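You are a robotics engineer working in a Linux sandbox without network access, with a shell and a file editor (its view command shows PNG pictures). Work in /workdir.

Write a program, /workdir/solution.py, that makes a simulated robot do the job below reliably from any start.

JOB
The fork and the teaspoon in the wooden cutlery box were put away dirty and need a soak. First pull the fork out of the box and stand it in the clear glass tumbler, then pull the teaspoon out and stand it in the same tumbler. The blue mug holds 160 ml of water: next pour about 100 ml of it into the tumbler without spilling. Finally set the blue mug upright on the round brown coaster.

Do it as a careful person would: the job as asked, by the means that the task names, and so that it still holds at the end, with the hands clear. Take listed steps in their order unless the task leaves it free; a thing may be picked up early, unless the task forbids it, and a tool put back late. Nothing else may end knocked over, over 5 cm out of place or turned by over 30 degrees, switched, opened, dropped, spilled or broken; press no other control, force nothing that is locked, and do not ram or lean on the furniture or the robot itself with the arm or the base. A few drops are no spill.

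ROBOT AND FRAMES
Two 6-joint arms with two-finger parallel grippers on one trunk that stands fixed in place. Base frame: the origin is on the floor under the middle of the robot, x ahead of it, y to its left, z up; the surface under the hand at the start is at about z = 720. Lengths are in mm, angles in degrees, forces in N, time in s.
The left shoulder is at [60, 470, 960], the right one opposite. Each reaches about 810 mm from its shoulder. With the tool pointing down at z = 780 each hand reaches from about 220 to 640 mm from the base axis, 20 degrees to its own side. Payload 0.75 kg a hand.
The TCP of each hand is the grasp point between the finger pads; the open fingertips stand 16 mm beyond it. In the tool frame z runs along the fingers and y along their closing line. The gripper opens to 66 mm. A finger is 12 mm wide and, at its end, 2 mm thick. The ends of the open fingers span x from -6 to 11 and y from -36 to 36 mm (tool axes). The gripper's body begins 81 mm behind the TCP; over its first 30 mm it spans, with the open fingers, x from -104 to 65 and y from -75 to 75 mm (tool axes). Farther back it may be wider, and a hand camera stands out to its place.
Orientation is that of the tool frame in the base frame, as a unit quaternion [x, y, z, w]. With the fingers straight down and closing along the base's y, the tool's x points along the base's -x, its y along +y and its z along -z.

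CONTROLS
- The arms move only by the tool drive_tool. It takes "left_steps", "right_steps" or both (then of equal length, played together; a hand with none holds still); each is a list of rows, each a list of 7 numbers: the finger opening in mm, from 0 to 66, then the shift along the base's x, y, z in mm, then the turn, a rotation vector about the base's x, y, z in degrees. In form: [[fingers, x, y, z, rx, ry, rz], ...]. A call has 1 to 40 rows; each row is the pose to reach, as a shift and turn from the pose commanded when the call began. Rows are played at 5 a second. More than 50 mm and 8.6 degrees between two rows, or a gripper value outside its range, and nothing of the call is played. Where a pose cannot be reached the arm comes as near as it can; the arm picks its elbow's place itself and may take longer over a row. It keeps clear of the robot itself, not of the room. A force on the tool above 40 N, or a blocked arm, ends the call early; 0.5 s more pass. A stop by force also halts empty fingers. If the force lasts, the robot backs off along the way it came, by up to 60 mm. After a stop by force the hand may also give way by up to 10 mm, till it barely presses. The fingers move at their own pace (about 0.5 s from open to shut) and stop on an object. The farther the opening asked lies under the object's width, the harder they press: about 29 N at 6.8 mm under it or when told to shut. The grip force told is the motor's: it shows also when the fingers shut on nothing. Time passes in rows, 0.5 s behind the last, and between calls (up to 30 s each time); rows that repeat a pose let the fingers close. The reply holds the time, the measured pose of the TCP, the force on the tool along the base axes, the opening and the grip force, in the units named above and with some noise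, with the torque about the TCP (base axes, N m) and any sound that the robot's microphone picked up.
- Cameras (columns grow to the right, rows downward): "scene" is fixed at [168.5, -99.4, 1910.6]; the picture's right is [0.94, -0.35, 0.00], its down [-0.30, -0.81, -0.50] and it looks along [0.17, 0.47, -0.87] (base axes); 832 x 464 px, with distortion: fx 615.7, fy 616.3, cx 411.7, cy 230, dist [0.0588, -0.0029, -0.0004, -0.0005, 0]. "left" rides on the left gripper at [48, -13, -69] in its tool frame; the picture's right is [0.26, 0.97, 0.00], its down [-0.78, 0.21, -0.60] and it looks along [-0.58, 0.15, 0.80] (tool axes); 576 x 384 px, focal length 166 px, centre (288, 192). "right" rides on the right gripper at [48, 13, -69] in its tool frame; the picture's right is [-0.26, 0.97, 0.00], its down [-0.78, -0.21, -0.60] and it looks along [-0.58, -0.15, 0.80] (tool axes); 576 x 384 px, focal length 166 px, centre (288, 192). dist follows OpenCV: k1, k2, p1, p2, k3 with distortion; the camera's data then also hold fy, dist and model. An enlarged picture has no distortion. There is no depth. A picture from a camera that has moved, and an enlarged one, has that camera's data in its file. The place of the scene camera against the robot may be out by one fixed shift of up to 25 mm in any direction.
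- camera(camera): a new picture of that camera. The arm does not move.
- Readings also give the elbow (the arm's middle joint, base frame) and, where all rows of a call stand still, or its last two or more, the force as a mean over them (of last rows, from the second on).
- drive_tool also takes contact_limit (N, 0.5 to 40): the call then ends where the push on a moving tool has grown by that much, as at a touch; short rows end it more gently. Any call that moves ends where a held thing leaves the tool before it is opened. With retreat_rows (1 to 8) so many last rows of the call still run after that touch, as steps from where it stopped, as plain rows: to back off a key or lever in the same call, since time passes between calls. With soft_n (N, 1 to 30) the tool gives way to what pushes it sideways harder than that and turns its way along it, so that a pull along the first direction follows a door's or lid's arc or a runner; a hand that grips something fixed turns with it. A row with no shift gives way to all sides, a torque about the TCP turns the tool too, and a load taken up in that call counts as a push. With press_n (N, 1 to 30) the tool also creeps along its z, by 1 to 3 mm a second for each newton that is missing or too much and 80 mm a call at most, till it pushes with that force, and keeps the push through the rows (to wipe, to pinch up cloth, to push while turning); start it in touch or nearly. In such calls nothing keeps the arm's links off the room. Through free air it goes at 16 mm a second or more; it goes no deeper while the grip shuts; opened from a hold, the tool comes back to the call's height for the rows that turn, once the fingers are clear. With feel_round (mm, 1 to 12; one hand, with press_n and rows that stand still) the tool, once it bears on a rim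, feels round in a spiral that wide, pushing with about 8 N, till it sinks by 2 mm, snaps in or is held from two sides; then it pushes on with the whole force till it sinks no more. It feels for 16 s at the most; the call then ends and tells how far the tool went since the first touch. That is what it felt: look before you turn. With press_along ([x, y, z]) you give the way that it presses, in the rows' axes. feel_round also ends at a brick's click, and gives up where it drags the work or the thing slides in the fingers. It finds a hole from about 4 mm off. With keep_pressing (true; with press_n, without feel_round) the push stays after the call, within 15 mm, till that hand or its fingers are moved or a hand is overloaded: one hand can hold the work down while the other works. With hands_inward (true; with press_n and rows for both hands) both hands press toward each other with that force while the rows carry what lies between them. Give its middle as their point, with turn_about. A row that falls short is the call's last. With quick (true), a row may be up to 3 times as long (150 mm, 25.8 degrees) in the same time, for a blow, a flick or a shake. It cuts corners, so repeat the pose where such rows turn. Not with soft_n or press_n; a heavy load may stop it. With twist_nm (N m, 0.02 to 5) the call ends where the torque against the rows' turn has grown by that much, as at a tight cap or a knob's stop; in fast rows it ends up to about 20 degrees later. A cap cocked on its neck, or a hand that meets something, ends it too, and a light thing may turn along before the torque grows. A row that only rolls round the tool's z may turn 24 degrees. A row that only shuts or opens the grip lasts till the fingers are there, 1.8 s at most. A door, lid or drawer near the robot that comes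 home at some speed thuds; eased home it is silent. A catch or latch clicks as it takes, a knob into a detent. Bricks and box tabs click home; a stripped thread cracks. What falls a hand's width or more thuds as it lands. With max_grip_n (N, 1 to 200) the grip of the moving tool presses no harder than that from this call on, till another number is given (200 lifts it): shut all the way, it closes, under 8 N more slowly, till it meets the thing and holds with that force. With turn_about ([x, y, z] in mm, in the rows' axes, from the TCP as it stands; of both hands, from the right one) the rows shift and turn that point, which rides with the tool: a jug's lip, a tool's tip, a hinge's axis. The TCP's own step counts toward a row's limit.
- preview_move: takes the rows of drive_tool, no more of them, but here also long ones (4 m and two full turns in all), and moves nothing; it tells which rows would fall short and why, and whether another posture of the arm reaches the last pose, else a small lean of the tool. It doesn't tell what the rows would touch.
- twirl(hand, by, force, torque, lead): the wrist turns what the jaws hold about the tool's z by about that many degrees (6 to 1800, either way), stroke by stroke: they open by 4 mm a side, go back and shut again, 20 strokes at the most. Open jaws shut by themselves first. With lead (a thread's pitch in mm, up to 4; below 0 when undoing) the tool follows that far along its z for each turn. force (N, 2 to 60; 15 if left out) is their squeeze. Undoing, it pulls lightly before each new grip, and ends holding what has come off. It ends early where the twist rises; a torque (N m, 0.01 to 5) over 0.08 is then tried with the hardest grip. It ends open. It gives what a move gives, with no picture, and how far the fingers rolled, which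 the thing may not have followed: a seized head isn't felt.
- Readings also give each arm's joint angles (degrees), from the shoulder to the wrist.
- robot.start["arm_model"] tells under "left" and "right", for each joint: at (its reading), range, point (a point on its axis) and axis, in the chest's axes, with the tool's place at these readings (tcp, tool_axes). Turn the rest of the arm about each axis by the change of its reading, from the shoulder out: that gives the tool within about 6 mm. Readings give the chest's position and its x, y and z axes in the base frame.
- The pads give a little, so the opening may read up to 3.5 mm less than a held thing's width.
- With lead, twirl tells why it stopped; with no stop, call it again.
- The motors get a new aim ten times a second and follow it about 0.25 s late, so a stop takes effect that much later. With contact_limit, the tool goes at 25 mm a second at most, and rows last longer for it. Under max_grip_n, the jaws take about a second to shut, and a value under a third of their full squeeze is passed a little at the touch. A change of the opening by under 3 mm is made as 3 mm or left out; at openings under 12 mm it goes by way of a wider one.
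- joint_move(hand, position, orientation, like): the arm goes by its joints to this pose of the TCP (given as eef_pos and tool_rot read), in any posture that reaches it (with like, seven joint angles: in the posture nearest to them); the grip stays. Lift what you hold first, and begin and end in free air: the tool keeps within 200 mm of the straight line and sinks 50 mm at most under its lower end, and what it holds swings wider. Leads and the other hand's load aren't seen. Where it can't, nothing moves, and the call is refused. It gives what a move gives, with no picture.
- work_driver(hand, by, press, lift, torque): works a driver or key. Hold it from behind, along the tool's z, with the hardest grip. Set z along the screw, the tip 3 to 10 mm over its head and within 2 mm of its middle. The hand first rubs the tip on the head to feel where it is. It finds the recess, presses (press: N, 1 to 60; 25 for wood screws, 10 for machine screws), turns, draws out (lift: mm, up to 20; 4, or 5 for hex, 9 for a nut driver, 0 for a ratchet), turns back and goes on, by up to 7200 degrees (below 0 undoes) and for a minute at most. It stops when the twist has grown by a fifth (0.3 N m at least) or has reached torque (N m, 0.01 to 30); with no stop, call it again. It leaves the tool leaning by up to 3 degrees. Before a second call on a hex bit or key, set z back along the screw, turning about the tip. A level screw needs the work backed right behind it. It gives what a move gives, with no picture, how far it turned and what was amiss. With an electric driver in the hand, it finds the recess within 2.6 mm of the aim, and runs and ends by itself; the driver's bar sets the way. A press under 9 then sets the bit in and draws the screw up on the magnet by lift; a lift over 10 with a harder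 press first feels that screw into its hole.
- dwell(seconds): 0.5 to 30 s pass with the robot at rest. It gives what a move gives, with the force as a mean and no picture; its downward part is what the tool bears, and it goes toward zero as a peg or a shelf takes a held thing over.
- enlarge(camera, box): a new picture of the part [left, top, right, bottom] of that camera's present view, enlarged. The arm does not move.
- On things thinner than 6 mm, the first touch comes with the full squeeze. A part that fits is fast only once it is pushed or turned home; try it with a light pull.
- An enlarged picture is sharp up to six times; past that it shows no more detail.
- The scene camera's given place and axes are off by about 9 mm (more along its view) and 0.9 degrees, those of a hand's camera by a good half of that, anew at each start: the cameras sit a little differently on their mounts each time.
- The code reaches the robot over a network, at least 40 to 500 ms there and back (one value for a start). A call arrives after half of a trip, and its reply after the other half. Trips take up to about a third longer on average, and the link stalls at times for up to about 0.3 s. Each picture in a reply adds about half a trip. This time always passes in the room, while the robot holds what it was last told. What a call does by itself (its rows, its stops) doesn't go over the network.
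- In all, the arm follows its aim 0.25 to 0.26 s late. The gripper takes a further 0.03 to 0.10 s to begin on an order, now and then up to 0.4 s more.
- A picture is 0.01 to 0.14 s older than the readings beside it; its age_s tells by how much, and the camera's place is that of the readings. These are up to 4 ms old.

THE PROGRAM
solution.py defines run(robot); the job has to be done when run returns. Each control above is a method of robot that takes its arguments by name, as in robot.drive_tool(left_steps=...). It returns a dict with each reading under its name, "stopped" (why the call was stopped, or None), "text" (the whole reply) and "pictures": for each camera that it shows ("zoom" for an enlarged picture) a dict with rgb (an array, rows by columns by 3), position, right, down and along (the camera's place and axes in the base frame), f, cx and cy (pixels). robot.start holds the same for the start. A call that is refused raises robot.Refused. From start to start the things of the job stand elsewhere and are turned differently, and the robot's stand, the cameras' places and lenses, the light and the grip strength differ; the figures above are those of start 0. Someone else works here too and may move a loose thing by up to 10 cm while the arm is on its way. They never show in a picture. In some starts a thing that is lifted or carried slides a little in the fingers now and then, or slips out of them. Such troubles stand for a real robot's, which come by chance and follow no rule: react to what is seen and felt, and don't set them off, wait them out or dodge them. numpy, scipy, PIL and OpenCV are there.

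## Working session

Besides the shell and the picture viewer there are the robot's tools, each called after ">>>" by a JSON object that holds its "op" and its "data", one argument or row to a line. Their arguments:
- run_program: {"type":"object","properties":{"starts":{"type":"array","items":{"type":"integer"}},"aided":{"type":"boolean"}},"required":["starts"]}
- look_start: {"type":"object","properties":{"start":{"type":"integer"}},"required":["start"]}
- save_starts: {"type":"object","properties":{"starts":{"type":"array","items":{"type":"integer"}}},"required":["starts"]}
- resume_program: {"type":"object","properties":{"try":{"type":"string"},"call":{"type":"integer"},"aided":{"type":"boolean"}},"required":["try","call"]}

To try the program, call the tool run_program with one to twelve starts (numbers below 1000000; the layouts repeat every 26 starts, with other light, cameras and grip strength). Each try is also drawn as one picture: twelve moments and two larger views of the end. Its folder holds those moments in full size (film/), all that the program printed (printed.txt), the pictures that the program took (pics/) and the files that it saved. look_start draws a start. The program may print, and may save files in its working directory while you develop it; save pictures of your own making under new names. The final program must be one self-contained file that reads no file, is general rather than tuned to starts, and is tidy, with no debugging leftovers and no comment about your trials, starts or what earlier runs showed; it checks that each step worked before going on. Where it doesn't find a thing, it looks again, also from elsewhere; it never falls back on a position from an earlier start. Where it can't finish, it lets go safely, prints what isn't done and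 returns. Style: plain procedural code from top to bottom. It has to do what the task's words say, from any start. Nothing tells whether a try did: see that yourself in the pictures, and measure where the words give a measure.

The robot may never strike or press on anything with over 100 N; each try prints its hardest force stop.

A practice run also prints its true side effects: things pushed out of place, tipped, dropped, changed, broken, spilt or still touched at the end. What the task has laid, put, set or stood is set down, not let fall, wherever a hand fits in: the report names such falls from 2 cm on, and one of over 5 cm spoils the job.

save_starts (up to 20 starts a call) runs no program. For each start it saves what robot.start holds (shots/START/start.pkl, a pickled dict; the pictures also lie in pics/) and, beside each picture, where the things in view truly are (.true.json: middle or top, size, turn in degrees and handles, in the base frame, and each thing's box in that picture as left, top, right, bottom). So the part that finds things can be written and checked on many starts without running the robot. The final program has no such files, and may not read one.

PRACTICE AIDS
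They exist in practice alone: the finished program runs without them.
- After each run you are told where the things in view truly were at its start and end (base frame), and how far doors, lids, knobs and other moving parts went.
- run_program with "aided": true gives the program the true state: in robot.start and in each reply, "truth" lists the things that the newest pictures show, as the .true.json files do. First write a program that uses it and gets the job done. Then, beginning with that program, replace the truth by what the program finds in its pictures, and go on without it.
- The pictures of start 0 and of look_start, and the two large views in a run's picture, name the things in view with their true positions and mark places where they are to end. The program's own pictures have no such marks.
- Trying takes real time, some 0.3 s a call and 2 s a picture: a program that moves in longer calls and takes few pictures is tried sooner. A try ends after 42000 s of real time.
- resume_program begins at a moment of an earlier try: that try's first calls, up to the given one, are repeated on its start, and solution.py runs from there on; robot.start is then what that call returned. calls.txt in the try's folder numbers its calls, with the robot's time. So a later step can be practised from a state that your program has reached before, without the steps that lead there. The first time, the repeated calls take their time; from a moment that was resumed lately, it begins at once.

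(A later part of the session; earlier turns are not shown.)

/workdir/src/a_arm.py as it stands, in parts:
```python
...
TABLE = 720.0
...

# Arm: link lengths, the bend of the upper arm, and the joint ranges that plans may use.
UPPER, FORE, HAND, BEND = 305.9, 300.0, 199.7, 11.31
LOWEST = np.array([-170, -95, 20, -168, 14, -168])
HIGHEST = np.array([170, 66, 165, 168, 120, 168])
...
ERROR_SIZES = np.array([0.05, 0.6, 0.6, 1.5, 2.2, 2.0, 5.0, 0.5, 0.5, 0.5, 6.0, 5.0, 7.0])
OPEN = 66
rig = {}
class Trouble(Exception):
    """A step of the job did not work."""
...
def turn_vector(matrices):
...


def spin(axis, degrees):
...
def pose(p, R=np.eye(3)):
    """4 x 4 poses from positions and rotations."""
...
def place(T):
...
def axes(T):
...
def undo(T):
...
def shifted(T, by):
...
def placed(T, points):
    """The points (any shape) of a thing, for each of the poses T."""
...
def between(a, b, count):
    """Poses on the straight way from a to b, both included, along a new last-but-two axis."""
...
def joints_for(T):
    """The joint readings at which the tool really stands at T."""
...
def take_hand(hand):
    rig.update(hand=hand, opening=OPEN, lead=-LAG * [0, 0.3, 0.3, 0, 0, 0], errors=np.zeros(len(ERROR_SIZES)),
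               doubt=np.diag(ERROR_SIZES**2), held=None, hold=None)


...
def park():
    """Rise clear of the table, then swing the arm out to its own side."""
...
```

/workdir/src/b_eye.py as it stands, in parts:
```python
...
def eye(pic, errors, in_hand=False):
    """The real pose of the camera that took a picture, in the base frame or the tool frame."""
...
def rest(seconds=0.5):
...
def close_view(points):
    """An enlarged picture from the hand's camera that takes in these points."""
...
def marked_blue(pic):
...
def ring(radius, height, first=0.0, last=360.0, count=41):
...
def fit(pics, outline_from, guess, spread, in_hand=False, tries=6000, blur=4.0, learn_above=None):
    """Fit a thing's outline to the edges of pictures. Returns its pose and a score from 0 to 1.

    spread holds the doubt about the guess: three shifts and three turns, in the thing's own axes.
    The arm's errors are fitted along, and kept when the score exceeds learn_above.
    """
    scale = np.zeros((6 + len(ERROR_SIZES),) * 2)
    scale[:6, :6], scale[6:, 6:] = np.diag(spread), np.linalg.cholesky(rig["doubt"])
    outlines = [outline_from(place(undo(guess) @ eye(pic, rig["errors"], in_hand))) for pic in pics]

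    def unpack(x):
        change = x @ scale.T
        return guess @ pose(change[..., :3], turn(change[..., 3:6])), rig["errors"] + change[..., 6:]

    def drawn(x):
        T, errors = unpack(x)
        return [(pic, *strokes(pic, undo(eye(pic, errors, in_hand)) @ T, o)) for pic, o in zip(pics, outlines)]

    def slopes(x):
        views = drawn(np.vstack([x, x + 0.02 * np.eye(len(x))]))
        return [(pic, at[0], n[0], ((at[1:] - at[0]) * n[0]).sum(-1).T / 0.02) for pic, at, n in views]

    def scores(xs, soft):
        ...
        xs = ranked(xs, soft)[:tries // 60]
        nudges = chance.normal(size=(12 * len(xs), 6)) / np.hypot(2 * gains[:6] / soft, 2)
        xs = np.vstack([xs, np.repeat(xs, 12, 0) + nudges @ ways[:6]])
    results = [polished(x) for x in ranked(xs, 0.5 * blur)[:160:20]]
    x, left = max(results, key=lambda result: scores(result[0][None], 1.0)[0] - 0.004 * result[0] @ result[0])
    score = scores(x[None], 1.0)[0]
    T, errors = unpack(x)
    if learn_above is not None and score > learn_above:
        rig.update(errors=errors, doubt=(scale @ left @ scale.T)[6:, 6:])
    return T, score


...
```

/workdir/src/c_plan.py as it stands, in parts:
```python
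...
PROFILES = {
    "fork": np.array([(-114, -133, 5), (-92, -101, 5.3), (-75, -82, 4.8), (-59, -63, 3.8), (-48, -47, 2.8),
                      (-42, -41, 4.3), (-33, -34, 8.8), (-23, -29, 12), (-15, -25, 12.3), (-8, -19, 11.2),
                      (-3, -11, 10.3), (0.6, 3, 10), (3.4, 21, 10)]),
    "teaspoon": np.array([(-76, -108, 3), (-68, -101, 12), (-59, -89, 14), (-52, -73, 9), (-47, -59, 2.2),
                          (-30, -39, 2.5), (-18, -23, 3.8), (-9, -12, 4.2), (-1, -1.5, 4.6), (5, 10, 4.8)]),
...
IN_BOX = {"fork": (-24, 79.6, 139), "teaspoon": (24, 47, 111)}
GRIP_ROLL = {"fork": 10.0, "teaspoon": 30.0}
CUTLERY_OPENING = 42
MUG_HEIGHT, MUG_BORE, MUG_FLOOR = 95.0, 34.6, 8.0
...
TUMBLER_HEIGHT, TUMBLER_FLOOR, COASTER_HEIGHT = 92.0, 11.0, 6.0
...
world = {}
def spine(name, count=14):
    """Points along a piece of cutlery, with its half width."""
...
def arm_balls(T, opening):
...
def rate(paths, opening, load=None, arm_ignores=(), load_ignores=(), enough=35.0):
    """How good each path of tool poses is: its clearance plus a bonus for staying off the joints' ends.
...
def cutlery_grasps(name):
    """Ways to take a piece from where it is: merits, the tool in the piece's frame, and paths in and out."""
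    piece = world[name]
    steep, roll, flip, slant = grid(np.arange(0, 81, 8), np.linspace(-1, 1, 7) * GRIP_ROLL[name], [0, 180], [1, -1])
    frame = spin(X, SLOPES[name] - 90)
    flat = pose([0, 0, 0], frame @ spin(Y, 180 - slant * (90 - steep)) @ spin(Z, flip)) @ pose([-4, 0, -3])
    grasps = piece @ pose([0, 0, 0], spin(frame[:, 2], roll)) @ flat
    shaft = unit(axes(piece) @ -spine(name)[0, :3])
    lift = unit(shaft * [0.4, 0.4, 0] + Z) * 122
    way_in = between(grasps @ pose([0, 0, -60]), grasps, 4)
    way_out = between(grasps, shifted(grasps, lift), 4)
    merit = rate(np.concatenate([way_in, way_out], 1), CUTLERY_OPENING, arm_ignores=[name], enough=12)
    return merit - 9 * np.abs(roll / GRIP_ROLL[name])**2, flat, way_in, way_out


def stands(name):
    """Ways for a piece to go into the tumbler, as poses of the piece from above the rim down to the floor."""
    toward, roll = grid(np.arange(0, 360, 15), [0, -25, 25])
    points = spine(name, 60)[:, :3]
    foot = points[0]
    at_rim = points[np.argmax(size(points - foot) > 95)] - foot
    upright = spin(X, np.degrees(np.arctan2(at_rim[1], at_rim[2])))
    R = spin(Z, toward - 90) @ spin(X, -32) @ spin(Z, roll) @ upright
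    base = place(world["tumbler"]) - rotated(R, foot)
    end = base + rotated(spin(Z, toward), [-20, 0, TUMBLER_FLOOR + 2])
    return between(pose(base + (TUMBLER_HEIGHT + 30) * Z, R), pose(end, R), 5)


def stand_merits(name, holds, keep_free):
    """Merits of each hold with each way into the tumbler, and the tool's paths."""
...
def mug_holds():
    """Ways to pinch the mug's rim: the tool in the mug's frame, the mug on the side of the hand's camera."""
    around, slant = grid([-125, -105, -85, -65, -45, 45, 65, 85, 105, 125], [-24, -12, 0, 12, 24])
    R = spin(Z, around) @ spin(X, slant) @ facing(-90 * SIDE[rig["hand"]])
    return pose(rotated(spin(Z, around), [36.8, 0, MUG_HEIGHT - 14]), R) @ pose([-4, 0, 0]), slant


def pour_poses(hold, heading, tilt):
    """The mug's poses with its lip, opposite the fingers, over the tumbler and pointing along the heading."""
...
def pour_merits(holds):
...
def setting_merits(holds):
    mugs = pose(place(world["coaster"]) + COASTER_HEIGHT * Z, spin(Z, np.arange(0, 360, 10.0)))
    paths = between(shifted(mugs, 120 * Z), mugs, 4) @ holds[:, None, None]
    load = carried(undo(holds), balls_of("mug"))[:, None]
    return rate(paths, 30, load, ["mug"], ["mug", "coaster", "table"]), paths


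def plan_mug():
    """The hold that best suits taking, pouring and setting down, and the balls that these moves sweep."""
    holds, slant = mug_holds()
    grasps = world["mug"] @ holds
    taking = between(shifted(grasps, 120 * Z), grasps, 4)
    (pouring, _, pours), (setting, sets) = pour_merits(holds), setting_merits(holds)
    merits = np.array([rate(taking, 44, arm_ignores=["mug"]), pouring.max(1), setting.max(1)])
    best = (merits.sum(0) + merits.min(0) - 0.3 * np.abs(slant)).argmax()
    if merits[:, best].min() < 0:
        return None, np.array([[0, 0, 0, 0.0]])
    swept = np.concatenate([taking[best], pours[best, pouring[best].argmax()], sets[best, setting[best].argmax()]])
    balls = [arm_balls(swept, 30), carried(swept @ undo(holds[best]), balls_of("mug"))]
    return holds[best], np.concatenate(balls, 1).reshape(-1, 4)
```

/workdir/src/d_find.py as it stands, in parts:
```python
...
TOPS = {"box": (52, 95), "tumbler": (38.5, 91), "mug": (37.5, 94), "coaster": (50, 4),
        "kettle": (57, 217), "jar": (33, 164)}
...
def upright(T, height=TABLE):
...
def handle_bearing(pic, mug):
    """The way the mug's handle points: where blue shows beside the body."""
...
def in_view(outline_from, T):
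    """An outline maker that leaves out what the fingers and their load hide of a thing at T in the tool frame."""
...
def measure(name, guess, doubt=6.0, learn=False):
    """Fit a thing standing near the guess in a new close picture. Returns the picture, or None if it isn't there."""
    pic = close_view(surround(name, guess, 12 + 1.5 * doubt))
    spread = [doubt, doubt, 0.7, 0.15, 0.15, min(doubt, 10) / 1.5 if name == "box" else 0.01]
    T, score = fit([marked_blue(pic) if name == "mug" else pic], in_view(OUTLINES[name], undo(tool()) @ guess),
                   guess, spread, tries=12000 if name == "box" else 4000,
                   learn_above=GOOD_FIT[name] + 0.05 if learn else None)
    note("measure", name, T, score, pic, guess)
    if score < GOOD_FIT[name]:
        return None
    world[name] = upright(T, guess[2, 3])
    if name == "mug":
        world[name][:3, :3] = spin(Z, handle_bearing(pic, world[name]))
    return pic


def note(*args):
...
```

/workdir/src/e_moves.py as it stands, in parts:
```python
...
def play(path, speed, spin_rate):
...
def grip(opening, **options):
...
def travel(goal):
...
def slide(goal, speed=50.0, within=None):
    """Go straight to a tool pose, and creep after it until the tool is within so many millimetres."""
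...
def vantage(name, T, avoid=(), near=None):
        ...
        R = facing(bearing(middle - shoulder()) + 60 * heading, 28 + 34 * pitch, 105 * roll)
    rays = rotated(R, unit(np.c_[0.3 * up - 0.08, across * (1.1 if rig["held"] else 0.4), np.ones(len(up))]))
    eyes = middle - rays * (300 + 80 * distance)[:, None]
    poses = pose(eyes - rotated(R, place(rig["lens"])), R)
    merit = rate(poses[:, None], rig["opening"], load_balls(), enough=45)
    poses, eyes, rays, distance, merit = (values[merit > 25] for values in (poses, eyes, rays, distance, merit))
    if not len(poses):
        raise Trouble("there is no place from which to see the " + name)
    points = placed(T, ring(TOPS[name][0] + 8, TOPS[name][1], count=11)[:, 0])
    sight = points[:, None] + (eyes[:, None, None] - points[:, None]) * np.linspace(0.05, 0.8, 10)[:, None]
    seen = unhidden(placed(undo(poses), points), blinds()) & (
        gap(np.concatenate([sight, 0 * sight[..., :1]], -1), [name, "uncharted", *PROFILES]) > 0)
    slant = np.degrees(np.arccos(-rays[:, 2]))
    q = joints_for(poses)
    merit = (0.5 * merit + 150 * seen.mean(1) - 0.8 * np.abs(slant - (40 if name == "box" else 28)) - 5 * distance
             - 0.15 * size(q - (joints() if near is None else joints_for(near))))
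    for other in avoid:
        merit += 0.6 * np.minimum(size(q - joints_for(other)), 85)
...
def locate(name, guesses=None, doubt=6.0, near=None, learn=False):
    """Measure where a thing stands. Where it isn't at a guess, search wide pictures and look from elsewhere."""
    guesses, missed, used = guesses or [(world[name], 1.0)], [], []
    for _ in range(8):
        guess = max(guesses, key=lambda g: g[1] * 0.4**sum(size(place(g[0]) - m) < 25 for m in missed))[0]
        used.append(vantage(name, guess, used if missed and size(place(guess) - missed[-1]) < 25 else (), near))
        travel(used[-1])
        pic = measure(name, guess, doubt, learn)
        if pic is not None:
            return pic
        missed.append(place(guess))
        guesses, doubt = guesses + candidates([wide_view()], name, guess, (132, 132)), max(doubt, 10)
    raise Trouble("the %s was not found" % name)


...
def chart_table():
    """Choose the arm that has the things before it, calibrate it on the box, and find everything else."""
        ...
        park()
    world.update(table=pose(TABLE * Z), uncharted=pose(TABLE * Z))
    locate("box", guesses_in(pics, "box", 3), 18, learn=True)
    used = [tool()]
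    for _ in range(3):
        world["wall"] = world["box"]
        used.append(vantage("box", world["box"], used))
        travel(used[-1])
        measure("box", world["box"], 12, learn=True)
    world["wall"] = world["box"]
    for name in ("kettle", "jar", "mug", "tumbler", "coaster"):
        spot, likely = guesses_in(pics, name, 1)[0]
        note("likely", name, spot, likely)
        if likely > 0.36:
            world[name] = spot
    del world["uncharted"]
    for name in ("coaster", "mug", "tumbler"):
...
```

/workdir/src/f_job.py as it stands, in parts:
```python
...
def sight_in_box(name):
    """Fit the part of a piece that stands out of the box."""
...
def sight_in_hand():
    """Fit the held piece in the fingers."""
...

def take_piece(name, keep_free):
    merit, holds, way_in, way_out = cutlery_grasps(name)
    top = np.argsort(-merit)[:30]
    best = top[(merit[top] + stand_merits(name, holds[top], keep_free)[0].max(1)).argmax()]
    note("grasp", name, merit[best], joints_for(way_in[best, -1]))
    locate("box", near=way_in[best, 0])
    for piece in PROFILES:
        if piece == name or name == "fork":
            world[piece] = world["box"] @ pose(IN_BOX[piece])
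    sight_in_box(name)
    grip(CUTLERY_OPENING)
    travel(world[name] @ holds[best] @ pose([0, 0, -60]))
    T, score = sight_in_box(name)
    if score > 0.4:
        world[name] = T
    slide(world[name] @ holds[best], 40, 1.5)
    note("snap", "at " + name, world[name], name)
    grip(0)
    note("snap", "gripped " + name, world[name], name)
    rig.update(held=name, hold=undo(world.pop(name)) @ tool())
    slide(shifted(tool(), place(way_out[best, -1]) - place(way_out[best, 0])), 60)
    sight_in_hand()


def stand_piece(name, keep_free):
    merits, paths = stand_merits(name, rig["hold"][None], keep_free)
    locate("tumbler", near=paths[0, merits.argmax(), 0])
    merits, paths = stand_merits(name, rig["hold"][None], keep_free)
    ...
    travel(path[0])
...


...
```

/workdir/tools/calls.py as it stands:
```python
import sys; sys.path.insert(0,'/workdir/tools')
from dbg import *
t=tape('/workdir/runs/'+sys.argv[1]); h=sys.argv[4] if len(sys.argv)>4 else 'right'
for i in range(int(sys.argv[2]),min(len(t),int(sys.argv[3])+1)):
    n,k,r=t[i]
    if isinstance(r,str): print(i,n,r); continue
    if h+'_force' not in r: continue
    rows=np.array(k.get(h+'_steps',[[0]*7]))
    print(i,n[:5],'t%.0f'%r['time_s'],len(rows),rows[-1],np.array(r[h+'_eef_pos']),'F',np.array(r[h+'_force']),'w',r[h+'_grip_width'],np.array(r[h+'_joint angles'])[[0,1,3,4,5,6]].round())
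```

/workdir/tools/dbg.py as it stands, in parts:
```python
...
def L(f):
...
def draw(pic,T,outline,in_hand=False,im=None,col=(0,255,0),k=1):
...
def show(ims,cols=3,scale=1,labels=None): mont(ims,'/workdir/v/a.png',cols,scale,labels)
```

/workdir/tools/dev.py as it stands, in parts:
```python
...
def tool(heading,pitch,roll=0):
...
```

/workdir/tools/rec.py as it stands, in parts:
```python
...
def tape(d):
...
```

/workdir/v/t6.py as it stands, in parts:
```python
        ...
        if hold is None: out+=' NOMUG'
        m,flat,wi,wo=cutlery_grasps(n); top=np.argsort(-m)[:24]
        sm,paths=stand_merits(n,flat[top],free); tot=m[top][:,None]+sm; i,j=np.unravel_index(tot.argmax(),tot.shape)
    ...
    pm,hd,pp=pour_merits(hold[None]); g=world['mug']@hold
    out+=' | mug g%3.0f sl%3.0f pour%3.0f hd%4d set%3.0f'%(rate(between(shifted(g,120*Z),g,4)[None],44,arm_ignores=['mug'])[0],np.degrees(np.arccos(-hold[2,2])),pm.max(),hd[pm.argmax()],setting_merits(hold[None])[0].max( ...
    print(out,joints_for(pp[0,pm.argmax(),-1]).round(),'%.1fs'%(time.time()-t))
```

View /workdir/runs/017_start3/film.png

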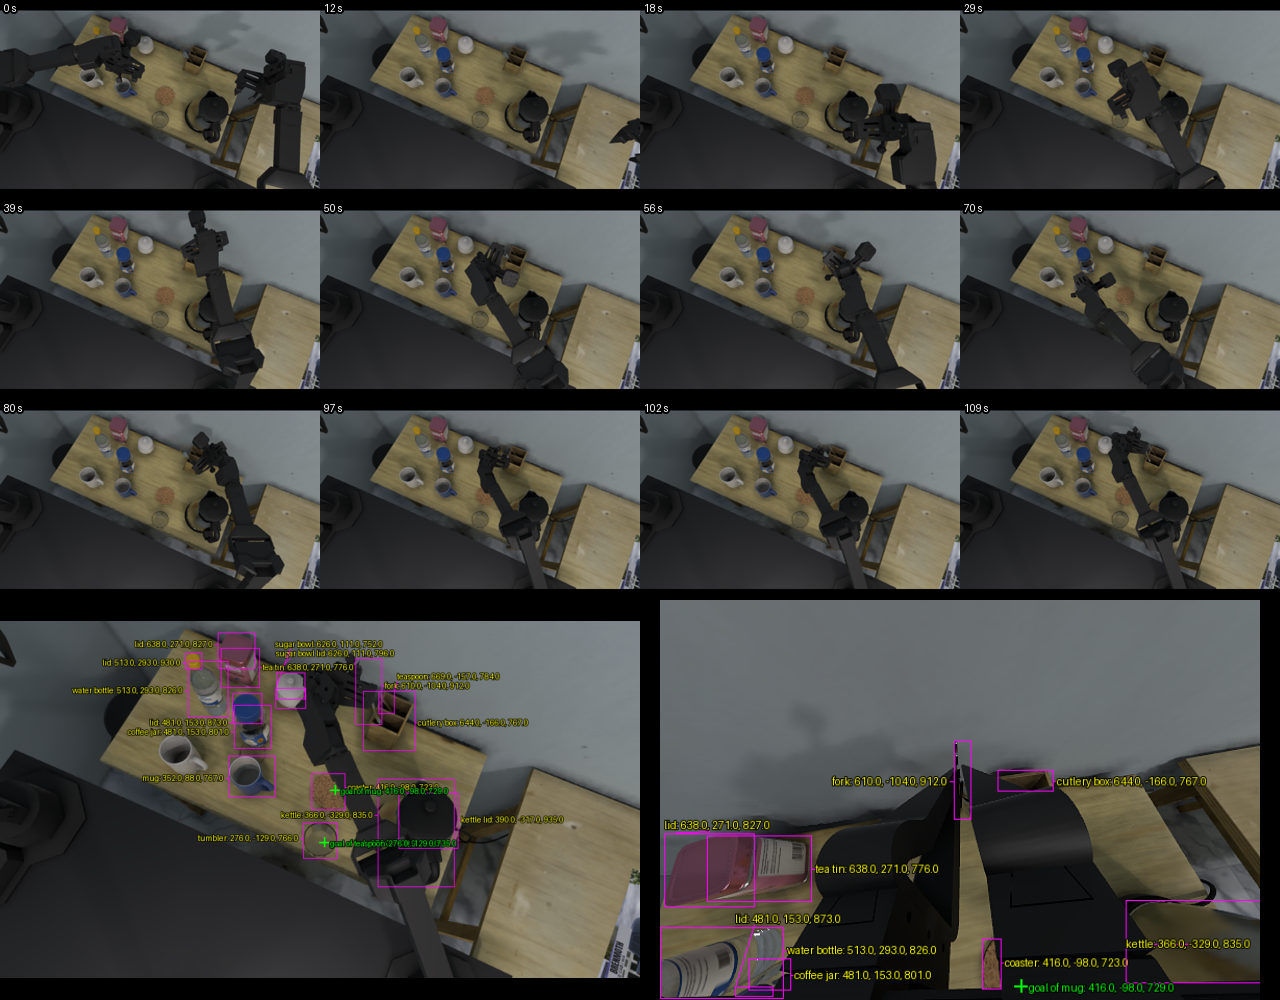

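```bash
cd /workdir
python3 - <<'E'
p='src/a_arm.py'; s=open(p).read()
s=s.replace('''# Arm: link lengths, the bend of the upper arm, and the joint ranges that plans may use.
''','''# Arm: link lengths, the bend of the upper arm, and the joint ranges that plans may use.
# The elbow stays bent, since in a straight arm the joints' friction reads as a large force.
''').replace("[-170, -95, 20, -168, 14, -168]","[-170, -95, 50, -168, 14, -168]")
open(p,'w').write(s)

p='src/c_plan.py'; s=open(p).read()
a=s.index('    grasps = piece @ pose([0, 0, 0], spin(frame'); b=s.index('def stands')
s=s[:a]+'''    grasps = piece @ pose([0, 0, 0], spin(frame[:, 2], roll)) @ flat
    foot = pose(placed(piece, spine(name)[0, :3]))
    lifted = pose(place(foot) + axes(piece) @ [0, 16, 112], spin(axes(world["box"])[:, 1], -18))
    way_in = between(grasps @ pose([0, 0, -60]), grasps, 4)
    way_out = between(foot, lifted, 6) @ undo(foot) @ grasps[:, None]
    merit = rate(np.concatenate([way_in, way_out], 1), CUTLERY_OPENING, arm_ignores=[name], enough=12)
    return merit - 9 * np.abs(roll / GRIP_ROLL[name])**2, flat, way_in, way_out


'''+s[b:]
open(p,'w').write(s)

p='src/b_eye.py'; s=open(p).read()
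s=s.replace('''    spread holds the doubt about the guess: three shifts and three turns, in the thing's own axes.
    The arm's errors are fitted along, and kept when the score exceeds learn_above.
    """
    scale = np.zeros((6 + len(ERROR_SIZES),) * 2)
    scale[:6, :6], scale[6:, 6:] = np.diag(spread), np.linalg.cholesky(rig["doubt"])
''','''    spread holds the doubt about the guess: three shifts and three turns, in the thing's own axes.
    The arm's errors are fitted along, and kept when the score exceeds learn_above.
    With no spread, the doubt is what the last such fit left, of the thing and the errors together.
    """
    doubt = rig["doubt"].copy()
    if spread is None:
        doubt[:2, :2] += 1.5**2 * np.eye(2)
    else:
        doubt[:6], doubt[:, :6] = 0, 0
        doubt[:6, :6] = np.diag(spread)**2
    scale = np.linalg.cholesky(doubt)
''').replace("doubt=(scale @ left @ scale.T)[6:, 6:])","doubt=scale @ left @ scale.T)")
open(p,'w').write(s)
p='src/a_arm.py'; s=open(p).read()
s=s.replace("doubt=np.diag(ERROR_SIZES**2)","doubt=np.diag(np.r_[np.ones(6), ERROR_SIZES]**2)")
open(p,'w').write(s)
E
python3 tools/build.py; cat > v/t11.py <<'E'
import sys; sys.path.insert(0,'tools')
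from dbg import *
d='runs/017_start3'
t=tape(d); fs=sorted(glob.glob(d+'/*measure_box.pkl')); ps=[L(f) for f in fs]
first=[r for n,k,r in t[1:] if n=='camera'][0]['pictures']['right']
for linked in (0,1):
    take_hand('right'); p=dict(first,lens=ps[0]['lens']); fit([p],finger_outline,np.eye(4),[.3,.3,.3,.1,.1,.1],True,learn_above=.5)
    T=ps[0]['T']
    for i,p in enumerate(ps):
        T,sc=fit([p],box_outline,T,None if linked and i else [12,12,.7,.15,.15,6],tries=12000,learn_above=.45)
        print(linked,'%.2f'%sc,place(T),turn_vector(axes(T)),rig['errors'],np.sqrt(np.diag(rig['doubt']))[6:13],p['joints'].round())
E
python3 v/t11.py; python3 v/t6.py
```

```text
0 0.62 [ 642.2 -151.4  720. ] [-0.  -0.1 -0.4] [ 0.   0.1  0.1  1.6  1.4  0.4  0.1  0.1  0.2  0.4  2.9 -0.2 -7.7] [0.  0.4 0.5 0.6 0.8 1.6 3.8] [ 38.  30.  53. -19.  77.  -2.]
0 0.53 [ 641.  -153.5  719.3] [ 0.  -0.1  1.7] [ 0.  -0.   0.1  1.6  2.1 -0.5  0.3 -0.  -0.3  0.4  3.5 -0.3 -7.2] [0.  0.4 0.5 0.3 0.7 0.9 3.8] [ 48.  35.  56. -41.  71.  81.]
0 0.63 [ 639.8 -153.3  719.4] [ 0.1 -0.1  1.7] [-0.  -0.   0.1  1.7  2.  -0.7  0.2 -0.1 -0.4  0.3  3.6 -0.4 -7.2] [0.  0.4 0.5 0.2 0.6 0.7 3.7] [ 56.  27.  68. -44.  74. 157.]
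0 0.71 [ 638.2 -160.2  720.1] [ 0.1 -0.2 -0.7] [ 0.  -0.2  0.5  1.4  2.8  0.9  0.9  0.2 -0.6  0.5  3.8  0.1 -6.8] [0.  0.4 0.5 0.2 0.5 0.4 3.1] [ 39.   7.  97. -19.  32.  65.]
0 0.59 [ 634.1 -160.1  719.3] [ 0.1 -0.1 -0.3] [ 0.  -0.4  0.5  1.5  2.9  0.6 -0.4  0.2 -0.6  0.5  3.7  0.  -6.9] [0.  0.3 0.5 0.1 0.5 0.3 2.9] [ 26.  29.  80.  19.  36. -57.]
1 0.62 [ 642.2 -151.4  720. ] [-0.  -0.1 -0.4] [ 0.   0.1  0.1  1.6  1.4  0.4  0.1  0.1  0.2  0.4  2.9 -0.2 -7.7] [0.  0.4 0.5 0.6 0.8 1.6 3.8] [ 38.  30.  53. -19.  77.  -2.]
1 0.49 [ 638.9 -159.9  720.1] [-0.1 -0.1 -0.7] [ 0.  -0.2 -0.4  1.5  3.4  0.3 -3.8  0.3 -0.5  0.5  3.7  0.3 -6.9] [0.  0.4 0.5 0.2 0.4 0.8 3.3] [ 48.  35.  56. -41.  71.  81.]
1 0.62 [ 638.7 -158.8  720.1] [-0.1 -0.1  0.6] [-0.  -0.2 -0.7  1.6  3.3 -0.8 -5.2 -0.  -0.5  0.4  3.9 -0.3 -7.1] [0.  0.4 0.4 0.2 0.3 0.6 2.9] [ 56.  27.  68. -44.  74. 157.]
1 0.71 [ 637.6 -162.9  720. ] [-0.1 -0.  -1. ] [ 0.  -0.3  0.1  1.3  3.5  0.8 -1.9  0.3 -0.6  0.5  4.3  0.1 -7. ] [0.  0.3 0.3 0.1 0.3 0.4 2.4] [ 39.   7.  97. -19.  32.  65.]
1 0.57 [ 631.9 -161.2  720. ] [-0.   0.1 -0.4] [-0.  -0.8  0.6  1.6  3.2  0.5 -1.8  0.2 -0.5  0.5  4.1 -0.1 -7.2] [0.  0.3 0.3 0.1 0.2 0.3 2. ] [ 26.  29.  80.  19.  36. -57.]
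 0 | fork g 27 s 62 hd -20 pit 29 roll0 lean 330/0 | teas g 27 s 35 hd -43 pit 41 roll0 lean  15/0 | mug g 50 sl 24 pour 31 hd  40 set 50 [  15.   30.  128.  -50.  101. -106.] 2.7s
 1 NOMUG | fork g 12 s 76 hd   2 pit 73 roll2 lean  60/0 NOMUG | teas g  6 s 41 hd  11 pit 54 roll3 lean 255/2 NOMUG
 2 | fork g 27 s 60 hd -31 pit 29 roll0 lean 210/0 | teas g 27 s 31 hd -37 pit 51 roll0 lean  75/0 | mug g 50 sl 24 pour 31 hd 160 set 50 [ 70.  29. 129. -66.  95.  68.] 2.7s
 3 NOMUG | fork g 22 s 78 hd  -3 pit 66 roll1 lean  75/0 NOMUG | teas g 16 s 13 hd   2 pit 59 roll2 lean 165/2 NOMUG
 4 | fork g 27 s 71 hd -23 pit 36 roll0 lean 225/0 | teas g 27 s 34 hd -30 pit 57 roll0 lean  60/0 | mug g 43 sl 12 pour 37 hd 140 set 50 [ 74.  36. 111. -56. 105.  62.] 2.5s
 5 NOMUG | fork g 23 s 78 hd   3 pit 66 roll1 lean  75/0 NOMUG | teas g 17 s 41 hd  13 pit 66 roll2 lean 240/2 NOMUG
 6 | fork g 27 s 45 hd  -9 pit 44 roll0 lean 180/0 NOMUG | teas g 26 s 44 hd -13 pit 52 roll1 lean  75/0 NOMUG
 7 | fork g 27 s 71 hd  -7 pit 51 roll0 lean  75/0 | teas g 24 s 14 hd  -7 pit 58 roll1 lean  90/2 | mug g 50 sl 12 pour 38 hd 150 set 50 [ 75.  27. 134. -86.  87.  72.] 2.2s
 8 | fork g 18 s 73 hd  -3 pit 89 roll1 lean  45/2 | teas g-1000 s 34 hd-138 pit 41 roll0 lean 210/0 | mug g 50 sl 24 pour 33 hd 120 set 50 [ 58.  46.  88. -84.  90.  46.] 1.0s
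 9 | fork g 27 s 69 hd -29 pit 29 roll0 lean 210/0 | teas g 27 s 39 hd -29 pit 57 roll0 lean  45/2 | mug g 50 sl  0 pour 24 hd 120 set 50 [ 76.  40. 101. -49. 113.  62.] 2.1s
10 | fork g 27 s 59 hd  -8 pit 44 roll0 lean 225/2 | teas g 25 s 27 hd  -5 pit 58 roll1 lean  60/0 | mug g 50 sl 12 pour 37 hd 150 set 50 [ 71.  40. 101. -69. 101.  53.] 1.8s
11 | fork g 27 s 72 hd -42 pit 22 roll0 lean 180/0 | teas g 27 s 33 hd -46 pit 46 roll0 lean  30/2 | mug g 50 sl 12 pour 22 hd 110 set 50 [ 70.  40. 102. -32. 120.  70.] 2.6s
12 | fork g 27 s 49 hd -27 pit 29 roll0 lean 105/0 | teas g 26 s 24 hd -27 pit 47 roll1 lean 135/0 | mug g 43 sl 12 pour 24 hd 200 set 50 [  66.   25.  142. -120.   79.   78.] 1.9s
14 | fork g 27 s 69 hd  -3 pit 74 roll0 lean  75/0 | teas g 22 s 34 hd  -2 pit 53 roll2 lean 105/0 | mug g 50 sl 24 pour 43 hd 140 set 50 [ 75.  36. 111. -87.  87.  59.] 2.0s
15 | fork g 27 s 69 hd -13 pit 36 roll0 lean 225/0 | teas g 26 s 34 hd -20 pit 47 roll1 lean  75/0 | mug g 45 sl 12 pour 37 hd 150 set 50 [ 77.  35. 113. -63. 101.  61.] 2.2s
16 | fork g 27 s 66 hd -13 pit 44 roll0 lean 240/0 | teas g 26 s 33 hd -17 pit 52 roll1 lean  75/2 | mug g 38 sl 12 pour 39 hd 160 set 50 [ 81.  44.  93. -70. 102.  49.] 1.7s
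17 | fork g 26 s 74 hd -13 pit 51 roll0 lean 210/2 | teas g 18 s 28 hd -12 pit 47 roll2 lean  45/2 | mug g 50 sl 24 pour 24 hd 150 set 50 [ 77.  37. 108. -52. 109.  62.] 1.6s
18 | fork g 27 s 75 hd -28 pit 29 roll0 lean 210/0 | teas g 27 s 26 hd -28 pit 57 roll0 lean  60/2 | mug g 50 sl  0 pour 16 hd 110 set 50 [ 75.  40. 102. -40. 117.  67.] 2.8s
19 | fork g 27 s 60 hd -30 pit 29 roll0 lean  60/0 | teas g 26 s 20 hd -39 pit 42 roll1 lean 105/0 | mug g 49 sl  0 pour 29 hd 160 set 50 [ 79.  29. 129. -80.  90.  68.] 2.4s
20 | fork g 27 s 60 hd -14 pit 51 roll0 lean 270/2 | teas g 23 s 28 hd  -6 pit 53 roll2 lean  90/0 | mug g 50 sl 12 pour 32 hd 180 set 47 [  55.   31.  124. -110.   77.   65.] 1.4s
21 | fork g 27 s 72 hd  -8 pit 44 roll0 lean 210/0 | teas g 24 s 28 hd -12 pit 52 roll1 lean  45/2 | mug g 48 sl 12 pour 22 hd 140 set 50 [ 79.  42.  96. -54. 112.  57.] 2.1s
22 | fork g 27 s 69 hd  -2 pit 82 roll0 lean  60/0 | teas g 26 s 31 hd -11 pit 58 roll1 lean  90/0 | mug g 50 sl  0 pour 34 hd 150 set 50 [ 71.  34. 115. -78.  92.  60.] 2.3s
24 NOMUG | fork g 25 s 78 hd  -3 pit 66 roll1 lean  75/0 NOMUG | teas g 20 s 46 hd   7 pit 66 roll2 lean 180/0 NOMUG
25 | fork g 26 s 47 hd  -9 pit 43 roll1 lean 210/2 | teas g 23 s 20 hd  -9 pit 58 roll1 lean  60/2 | mug g 48 sl 12 pour 23 hd 130 set 36 [ 57.  61.  55. -72. 114.  31.] 1.1s
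```

```bash
cd /workdir && cat >> v/t11.py <<'E'
        if linked: ims=globals().setdefault('IM',[]); ims.append(draw(p,T,box_outline,k=1))
show(ims,3,0.9)
E
python3 v/t11.py >/dev/null
```

```text
(no output)
```

View /workdir/v/a.png

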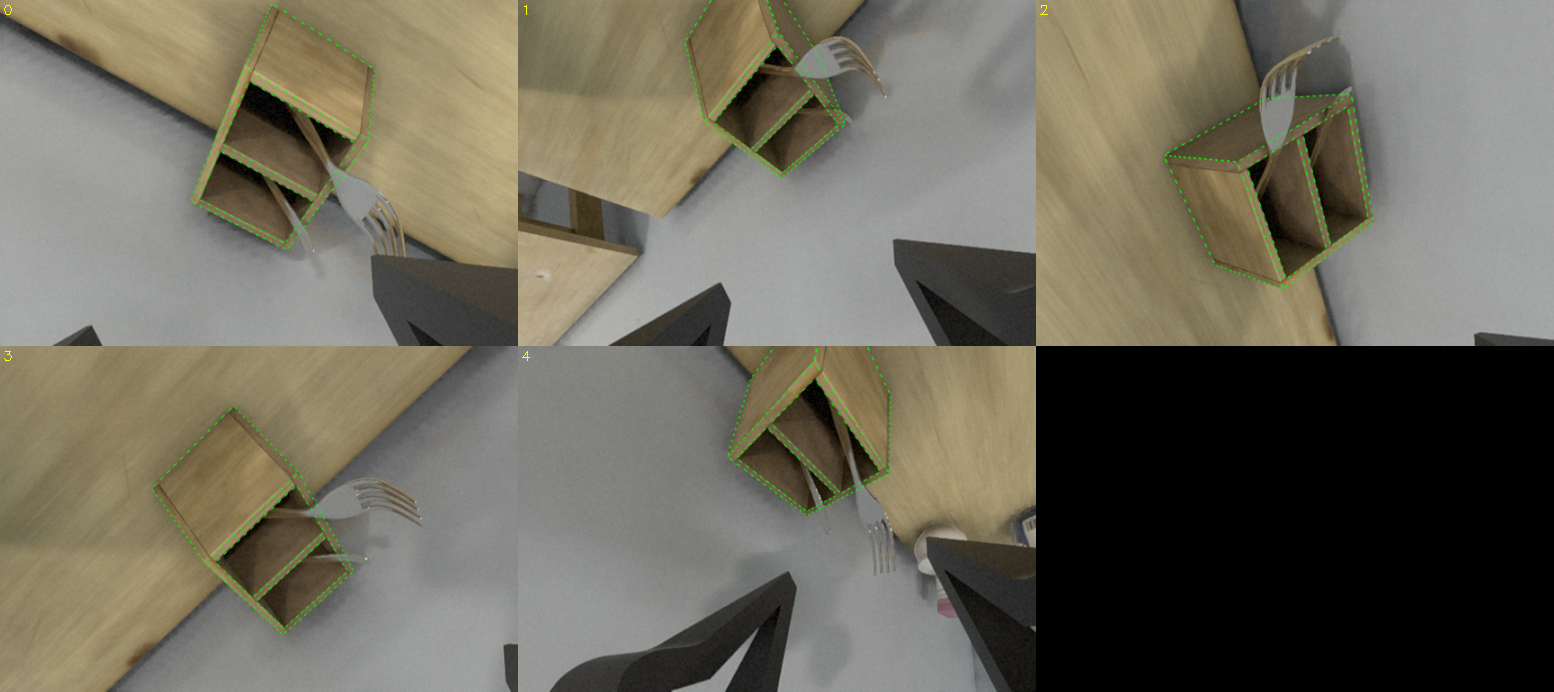

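```bash
cd /workdir && python3 - <<'E'
p='src/c_plan.py'; s=open(p).read()
s=s.replace("[-24, -12, 0, 12, 24])","[-34, -24, -12, 0, 12, 24, 34])")
s=s.replace('''def plan_mug():''','''def taking_paths(holds):
    grasps = world["mug"] @ holds
    return np.concatenate([between(grasps @ pose([0, 0, -55]), grasps, 3), shifted(grasps, 35 * Z)[..., None, :, :]], -3)


def plan_mug():''')
s=s.replace('''    grasps = world["mug"] @ holds
    taking = between(shifted(grasps, 120 * Z), grasps, 4)
''','''    taking = taking_paths(holds)
''')
s=s.replace("paths = between(shifted(mugs, 120 * Z), mugs, 4) @ holds[:, None, None]","paths = between(shifted(mugs, 60 * Z), mugs, 3) @ holds[:, None, None]\n    paths = np.concatenate([paths, paths[:, :, -1:] @ pose([0, 0, -50])], 2)")
s=s.replace('''    return rate(paths, 30, load, ["mug"], ["mug", "coaster", "table"]), paths''','''    return np.minimum(rate(paths[:, :, :3], 4, load, ["mug"], ["mug", "coaster", "table"]),
                      rate(paths[:, :, 2:], 30, arm_ignores=["mug"])), paths''')
s=s.replace('''def stands(name):''','''def plan_piece(name, keep_free):
    """The hold that best suits taking a piece and standing it, with the paths into and out of the grasp."""
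    merit, holds, way_in, way_out = cutlery_grasps(name)
    top = np.argsort(-merit)[:30]
    total = merit[top] + stand_merits(name, holds[top], keep_free)[0].max(1)
    best = top[total.argmax()]
    if total.max() < -100:
        raise Trouble("the %s cannot be reached" % name)
    return holds[best], way_in[best], way_out[best]


def stands(name):''')
open(p,'w').write(s)

p='src/b_eye.py'; s=open(p).read()
s=s.replace("doubt[:2, :2] += 1.5**2 * np.eye(2)","doubt[:2, :2] += 2.5**2 * np.eye(2)")
open(p,'w').write(s)

p='src/d_find.py'; s=open(p).read()
s=s.replace('''    spread = [doubt, doubt, 0.7, 0.15, 0.15, min(doubt, 10) / 1.5 if name == "box" else 0.01]
''','''    spread = [doubt, doubt, 0.7, 0.15, 0.15, min(doubt, 10) / 1.5 if name == "box" else 0.01] if doubt else None
''').replace("12 + 1.5 * doubt","20 + 1.2 * doubt")
s=s.replace('''    world[name] = upright(T, guess[2, 3])
    if name == "mug":
        world[name][:3, :3] = spin(Z, handle_bearing(pic, world[name]))
    return pic''','''    world[name] = upright(T, guess[2, 3])
    return pic''')
open(p,'w').write(s)

p='src/e_moves.py'; s=open(p).read()
s=s.replace('''measure("box", world["box"], 12, learn=True)''','''measure("box", world["box"], 0, learn=True)''')
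s=s.replace('''        if pic is not None:
            return pic
''','''        if pic is not None:
            if name == "mug":
                world[name] = pose(place(world[name]), spin(Z, handle_bearing(pic, world[name])))
            return
''')
s=s.replace('''    points = placed(T, ring(TOPS[name][0] + 8, TOPS[name][1], count=11)[:, 0])
''','''    points = placed(T, np.concatenate([ring(TOPS[name][0] + 15, z, count=9)[:, 0] for z in (3, TOPS[name][1])]))
''')
open(p,'w').write(s)

p='src/f_job.py'; s=open(p).read()
a=s.index('def take_piece'); b=s.index('def stand_piece')
s=s[:a]+'''def take_piece(name, keep_free):
    locate("box", near=plan_piece(name, keep_free)[1][0])
    for piece in PROFILES:
        if piece == name or name == "fork":
            world[piece] = world["box"] @ pose(IN_BOX[piece])
    sight_in_box(name)
    hold, way_in, way_out = plan_piece(name, keep_free)
    note("grasp", name, joints_for(way_in[-1]), joints_for(way_out[-1]))
    grip(CUTLERY_OPENING)
    travel(way_in[0])
    T, score = sight_in_box(name)
    nudge = (place(T) - place(world[name])) * (score > 0.4)
    slide(shifted(way_in[-1], nudge), 40, 1.5)
    note("snap", "at " + name, world[name], name)
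    grip(0)
    note("snap", "gripped " + name, world[name], name)
    world.pop(name)
    rig.update(held=name, hold=hold)
    play(joints_for(shifted(way_out[1:], nudge)), 60, 20)
    sight_in_hand()


'''+s[b:s.index('def run')]+'''# ---------------------------------------------------------------- the mug

def kept_at(tilt):
    """The millilitres that the mug keeps at a tilt."""
    x = np.linspace(-1, 1, 101) * MUG_BORE
    depth = np.maximum(MUG_HEIGHT - MUG_FLOOR - np.multiply.outer(np.tan(np.radians(tilt)), MUG_BORE - x), 0)
    return (2 * np.sqrt(MUG_BORE**2 - x**2) * depth).sum(-1) * (x[1] - x[0]) / 1000


def tilt_keeping(volume):
    tilts = np.arange(89.0, 0, -1)
    return np.interp(volume, kept_at(tilts), tilts)


def sight_mug_in_hand():
    guess = undo(rig["hold"])
    pic = close_view(placed(tool() @ guess, np.concatenate([ring(50, 95)[:, 0], ring(36, 8)[:, 0]])))
    T, score = fit([marked_blue(pic)], in_view(mug_outline, guess), guess, [1.5, 1.5, 2, 2, 2, 0.01], True)
    note("held", "mug", T, score, pic, guess)
    return pic, T, score


def take_mug():
    locate("mug", near=taking_paths(plan_mug()[0])[0])
    hold = plan_mug()[0]
    grip(44)
    travel(taking_paths(hold)[0])
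    measure("mug", world["mug"], 3)
    path = taking_paths(hold)
    note("grasp", "mug", joints_for(path[-2]), hold[2, 2])
    slide(path[-2], 35, 1.2)
    note("snap", "at mug", world["mug"], "mug")
    grip(0, max_grip_n=6)
    grip(0, max_grip_n=200)
    rig.update(held="mug", hold=undo(world.pop("mug")) @ tool())
    sight_mug_in_hand()
    slide(path[-1], 30)
    pic, T, score = sight_mug_in_hand()
    if score > 0.4:
        rig["hold"] = undo(T)


def pour():
    merits, headings, paths = pour_merits(rig["hold"][None])
    locate("tumbler", near=paths[0, merits.argmax(), 0])
    merits, headings, paths = pour_merits(rig["hold"][None])
    heading = headings[merits.argmax()]
    note("pour", heading, merits.max(), joints_for(paths[0, merits.argmax(), [0, -1]]))
    travel(paths[0, merits.argmax(), 0])

    def tip(first, last, rate):
        play(joints_for(pour_poses(rig["hold"], heading, np.linspace(first, last, 12)[1:]) @ rig["hold"]), 60, rate)

    rest(2)
    sight_mug_in_hand()
    for keep in (120, 85, 60):
        tilt = tilt_keeping(keep)
        tip(0, 42, 14)
        tip(42, tilt, 4)
        note("snap", "pour", world["tumbler"], "tumbler")
        rest(3)
        note("tilt", tilt, np.degrees(np.arccos((tool() @ undo(rig["hold"]))[2, 2])))
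        tip(tilt, 0, 14)
        rest(2)
        sight_mug_in_hand()


def set_mug_down():
    merits, paths = setting_merits(rig["hold"][None])
    locate("coaster", near=paths[0, merits.argmax(), 0])
    merits, paths = setting_merits(rig["hold"][None])
    path = paths[0, merits.argmax()]
    travel(path[0])
    slide(shifted(path[2], 12 * Z), 40, 2)
    slide(shifted(path[2], -2 * Z), 12)
    note("snap", "set", world["coaster"], "coaster")
    world["mug"] = upright(tool() @ undo(rig["hold"]), TABLE + COASTER_HEIGHT)
    rig.update(held=None, hold=None)
    grip(30)
    slide(path[3], 40)


def run(robot):
    rig.update(robot=robot, readings=robot.start)
    chart_table()
    for name in PROFILES:
        keep_free = plan_mug()[1]
        if name == "fork":
            sweep = np.concatenate(plan_piece("teaspoon", keep_free)[1:])
            keep_free = np.vstack([keep_free, arm_balls(sweep, CUTLERY_OPENING).reshape(-1, 4)])
        take_piece(name, keep_free)
        stand_piece(name, keep_free)
    take_mug()
    pour()
    set_mug_down()
    grip(OPEN)
    locate("mug")
    locate("tumbler")
    park()
'''
open(p,'w').write(s)
p='v/t6.py'; s=open(p).read()
s=s.replace("        m,flat,wi,wo=cutlery_grasps(n)","        if n=='fork': free=np.vstack([free,arm_balls(np.concatenate(plan_piece('teaspoon',free)[1:]),42).reshape(-1,4)])\n        m,flat,wi,wo=cutlery_grasps(n)")
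s=s.replace("rate(between(shifted(g,120*Z),g,4)[None],44","rate(taking_paths(hold)[None],44")
open(p,'w').write(s)
E
python3 tools/build.py v/dev.py; python3 v/t6.py | grep -E "^ [13568]|^2[45]|NOMUG|-1000"
```

```text
Traceback (most recent call last):
  File "/workdir/v/t6.py", line 19, in <module>
    if n=='fork': free=np.vstack([free,arm_balls(np.concatenate(plan_piece('teaspoon',free)[1:]),42).reshape(-1,4)])
                                                                ~~~~~~~~~~^^^^^^^^^^^^^^^^^
  File "/workdir/tools/prog.py", line 603, in plan_piece
    raise Trouble("the %s cannot be reached" % name)
prog.Trouble: the teaspoon cannot be reached
```

>>> {"op": "run_program", "data": {
  "starts": [3]
}}

```text
start 3: the program crashed; ended at 115 s after 81 calls; force stops 0; side effects: none; picture: runs/018_start3/film.png
truly, at the start (base frame, mm): fork middle [623.0, -145.0, 804.0], turned 89.0 degrees; tumbler middle [276.0, -129.0, 766.0], turned 14.0 degrees; teaspoon middle [670.0, -159.0, 784.0], turned -92.0 degrees; mug middle [352.0, 88.0, 767.0], turned -93.0 degrees; coaster middle [416.0, -98.0, 723.0], turned -16.0 degrees; kettle lid middle [390.0, -317.0, 935.0], turned to -0.0 degrees (shut 0.0, open 82.0); lid middle [481.0, 153.0, 873.0], turned -81.0 degrees; kettle middle [366.0, -329.0, 835.0], turned -151.0 degrees; coffee jar middle [481.0, 153.0, 801.0], turned -81.0 degrees; lid middle [513.0, 293.0, 930.0], turned -91.0 degrees; kettle switch middle [300.0, -366.0, 757.0], turned to -0.0 degrees (shut 0.0, open 14.0); kettle base middle [392.0, -314.0, 730.0], turned -91.0 degrees; mug middle [333.0, 268.0, 767.0], turned -91.0 degrees; water bottle middle [513.0, 293.0, 826.0], turned -91.0 degrees; sugar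 bowl lid middle [626.0, 111.0, 796.0], turned -71.0 degrees; sugar bowl middle [626.0, 111.0, 752.0], turned -71.0 degrees
truly, at the end (base frame, mm): fork middle [623.0, -145.0, 804.0], turned 89.0 degrees; tumbler middle [276.0, -129.0, 766.0], turned 14.0 degrees; teaspoon middle [670.0, -159.0, 784.0], turned -92.0 degrees; mug middle [352.0, 88.0, 767.0], turned -93.0 degrees; coaster middle [416.0, -98.0, 723.0], turned -16.0 degrees; lid middle [481.0, 153.0, 873.0], turned -81.0 degrees; lid middle [513.0, 293.0, 930.0], turned -91.0 degrees; coffee jar middle [481.0, 153.0, 801.0], turned -81.0 degrees; mug middle [333.0, 268.0, 767.0], turned -91.0 degrees; water bottle middle [513.0, 293.0, 826.0], turned -91.0 degrees; lid middle [638.0, 271.0, 827.0], turned -86.0 degrees; sugar bowl lid middle [626.0, 111.0, 796.0], turned -71.0 degrees; sugar bowl middle [626.0, 111.0, 752.0], turned -71.0 degrees; tea tin middle [638.0, 271.0, 776.0], turned -86.0 degrees
truly, parts that move: kettle lid turns from 0 (shut) to 82 (open) degrees: -0 at the start, -0 to -0 on the way, -0 at the end; kettle switch turns from 0 (shut) to 14 (open) degrees: -0 at the start, -0 to -0 on the way, -0 at the end
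Traceback (most recent call last):
  File "solution.py", line 1173, in run
    try: _run(Rec(robot))
         ~~~~^^^^^^^^^^^^
  File "solution.py", line 1126, in run
    chart_table()
    ~~~~~~~~~~~^^
  File "solution.py", line 972, in chart_table
    locate(name, guesses_in(pics, name, 1), 10)
    ~~~~~~^^^^^^^^^^^^^^^^^^^^^^^^^^^^^^^^^^^^^
  File "solution.py", line 920, in locate
    raise Trouble("the %s was not found" % name)
<run_path>.Trouble: the mug was not found
```

```bash
cd /workdir && cat runs/018_start3/log.txt; python3 tools/look.py 018_start3 3 0.9 13-18
```

```text
  1 c26 t30 hand [0.8299999833106995, 0.8700000047683716, 0.7200000286102295]
  8 c29 t40 measure box 0.66 [ 640.4 -157.8  720. ] moved [-53.6 -15.8  -0. ] [ 0.  -0.1  0.4] [0.2 0.  1.1 2.2 0.3 1.8]
  9 c32 t46 measure box 0.66 [ 638.9 -160.7  720. ] moved [-1.5 -2.9  0. ] [-0.   0.  -1.6] [ 0.1 -0.   1.   3.   1.4  1.5]
 10 c35 t52 measure box 0.63 [ 635.4 -158.4  720.1] moved [-3.5  2.2  0.1] [-0.1  0.1  0.7] [-0.2 -0.4  1.5  3.8  0.5 -1.9]
 11 c38 t60 measure box 0.61 [ 632.8 -157.7  720. ] moved [-2.6  0.7 -0. ] [-0.1  0.  -0. ] [-0.2 -0.3  1.6  3.7  0.5 -1.3]
 12 c38 t60 likely kettle [ 376. -310.  720.] 0.76
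 12 c38 t60 likely jar [466. 164. 720.] 0.79
 12 c38 t60 likely mug [340. 116. 720.] 0.93
 12 c38 t60 likely tumbler [ 262. -124.  720.] 1.06
 12 c38 t60 likely coaster [406. -88. 720.] 0.94
 12 c41 t68 measure coaster 0.73 [402.4 -90.3 720.3] moved [-3.6 -2.3  0.3] [0.1 0.  0. ] 
 13 c44 t74 measure mug 0.44 [335.1 112.  722.1] moved [-4.9 -4.   2.1] [ 0.  -0.1  0. ] 
 14 c49 t80 measure mug 0.39 [335.3 112.5 721.4] moved [-4.7 -3.5  1.4] [ 0. -0. -0.] 
 15 c54 t87 measure mug 0.04 [466.9 163.6 720. ] moved [ 0.9  5.6 -0. ] [-0.  0.  0.] 
 16 c59 t92 measure mug 0.15 [625.6 271.6 720.2] moved [27.6 23.6  0.2] [-0.  0. -0.] 
 17 c64 t99 measure mug 0.09 [454.1  82.  720. ] moved [ 18.1 -22.    0. ] [ 0.  0. -0.] 
 18 c69 t104 measure mug 0.05 [405.2 150.1 720. ] moved [-6.8 10.1  0. ] [-0. -0.  0.] 
 19 c74 t109 measure mug 0.09 [554.  265.6 720. ] moved [  4.  -18.4   0. ] [ 0. -0. -0.] 
 20 c79 t113 measure mug 0.09 [512.6 304.2 719.9] moved [ -7.4 -15.8  -0.1] [ 0. -0.  0.] 
cpu 17
```

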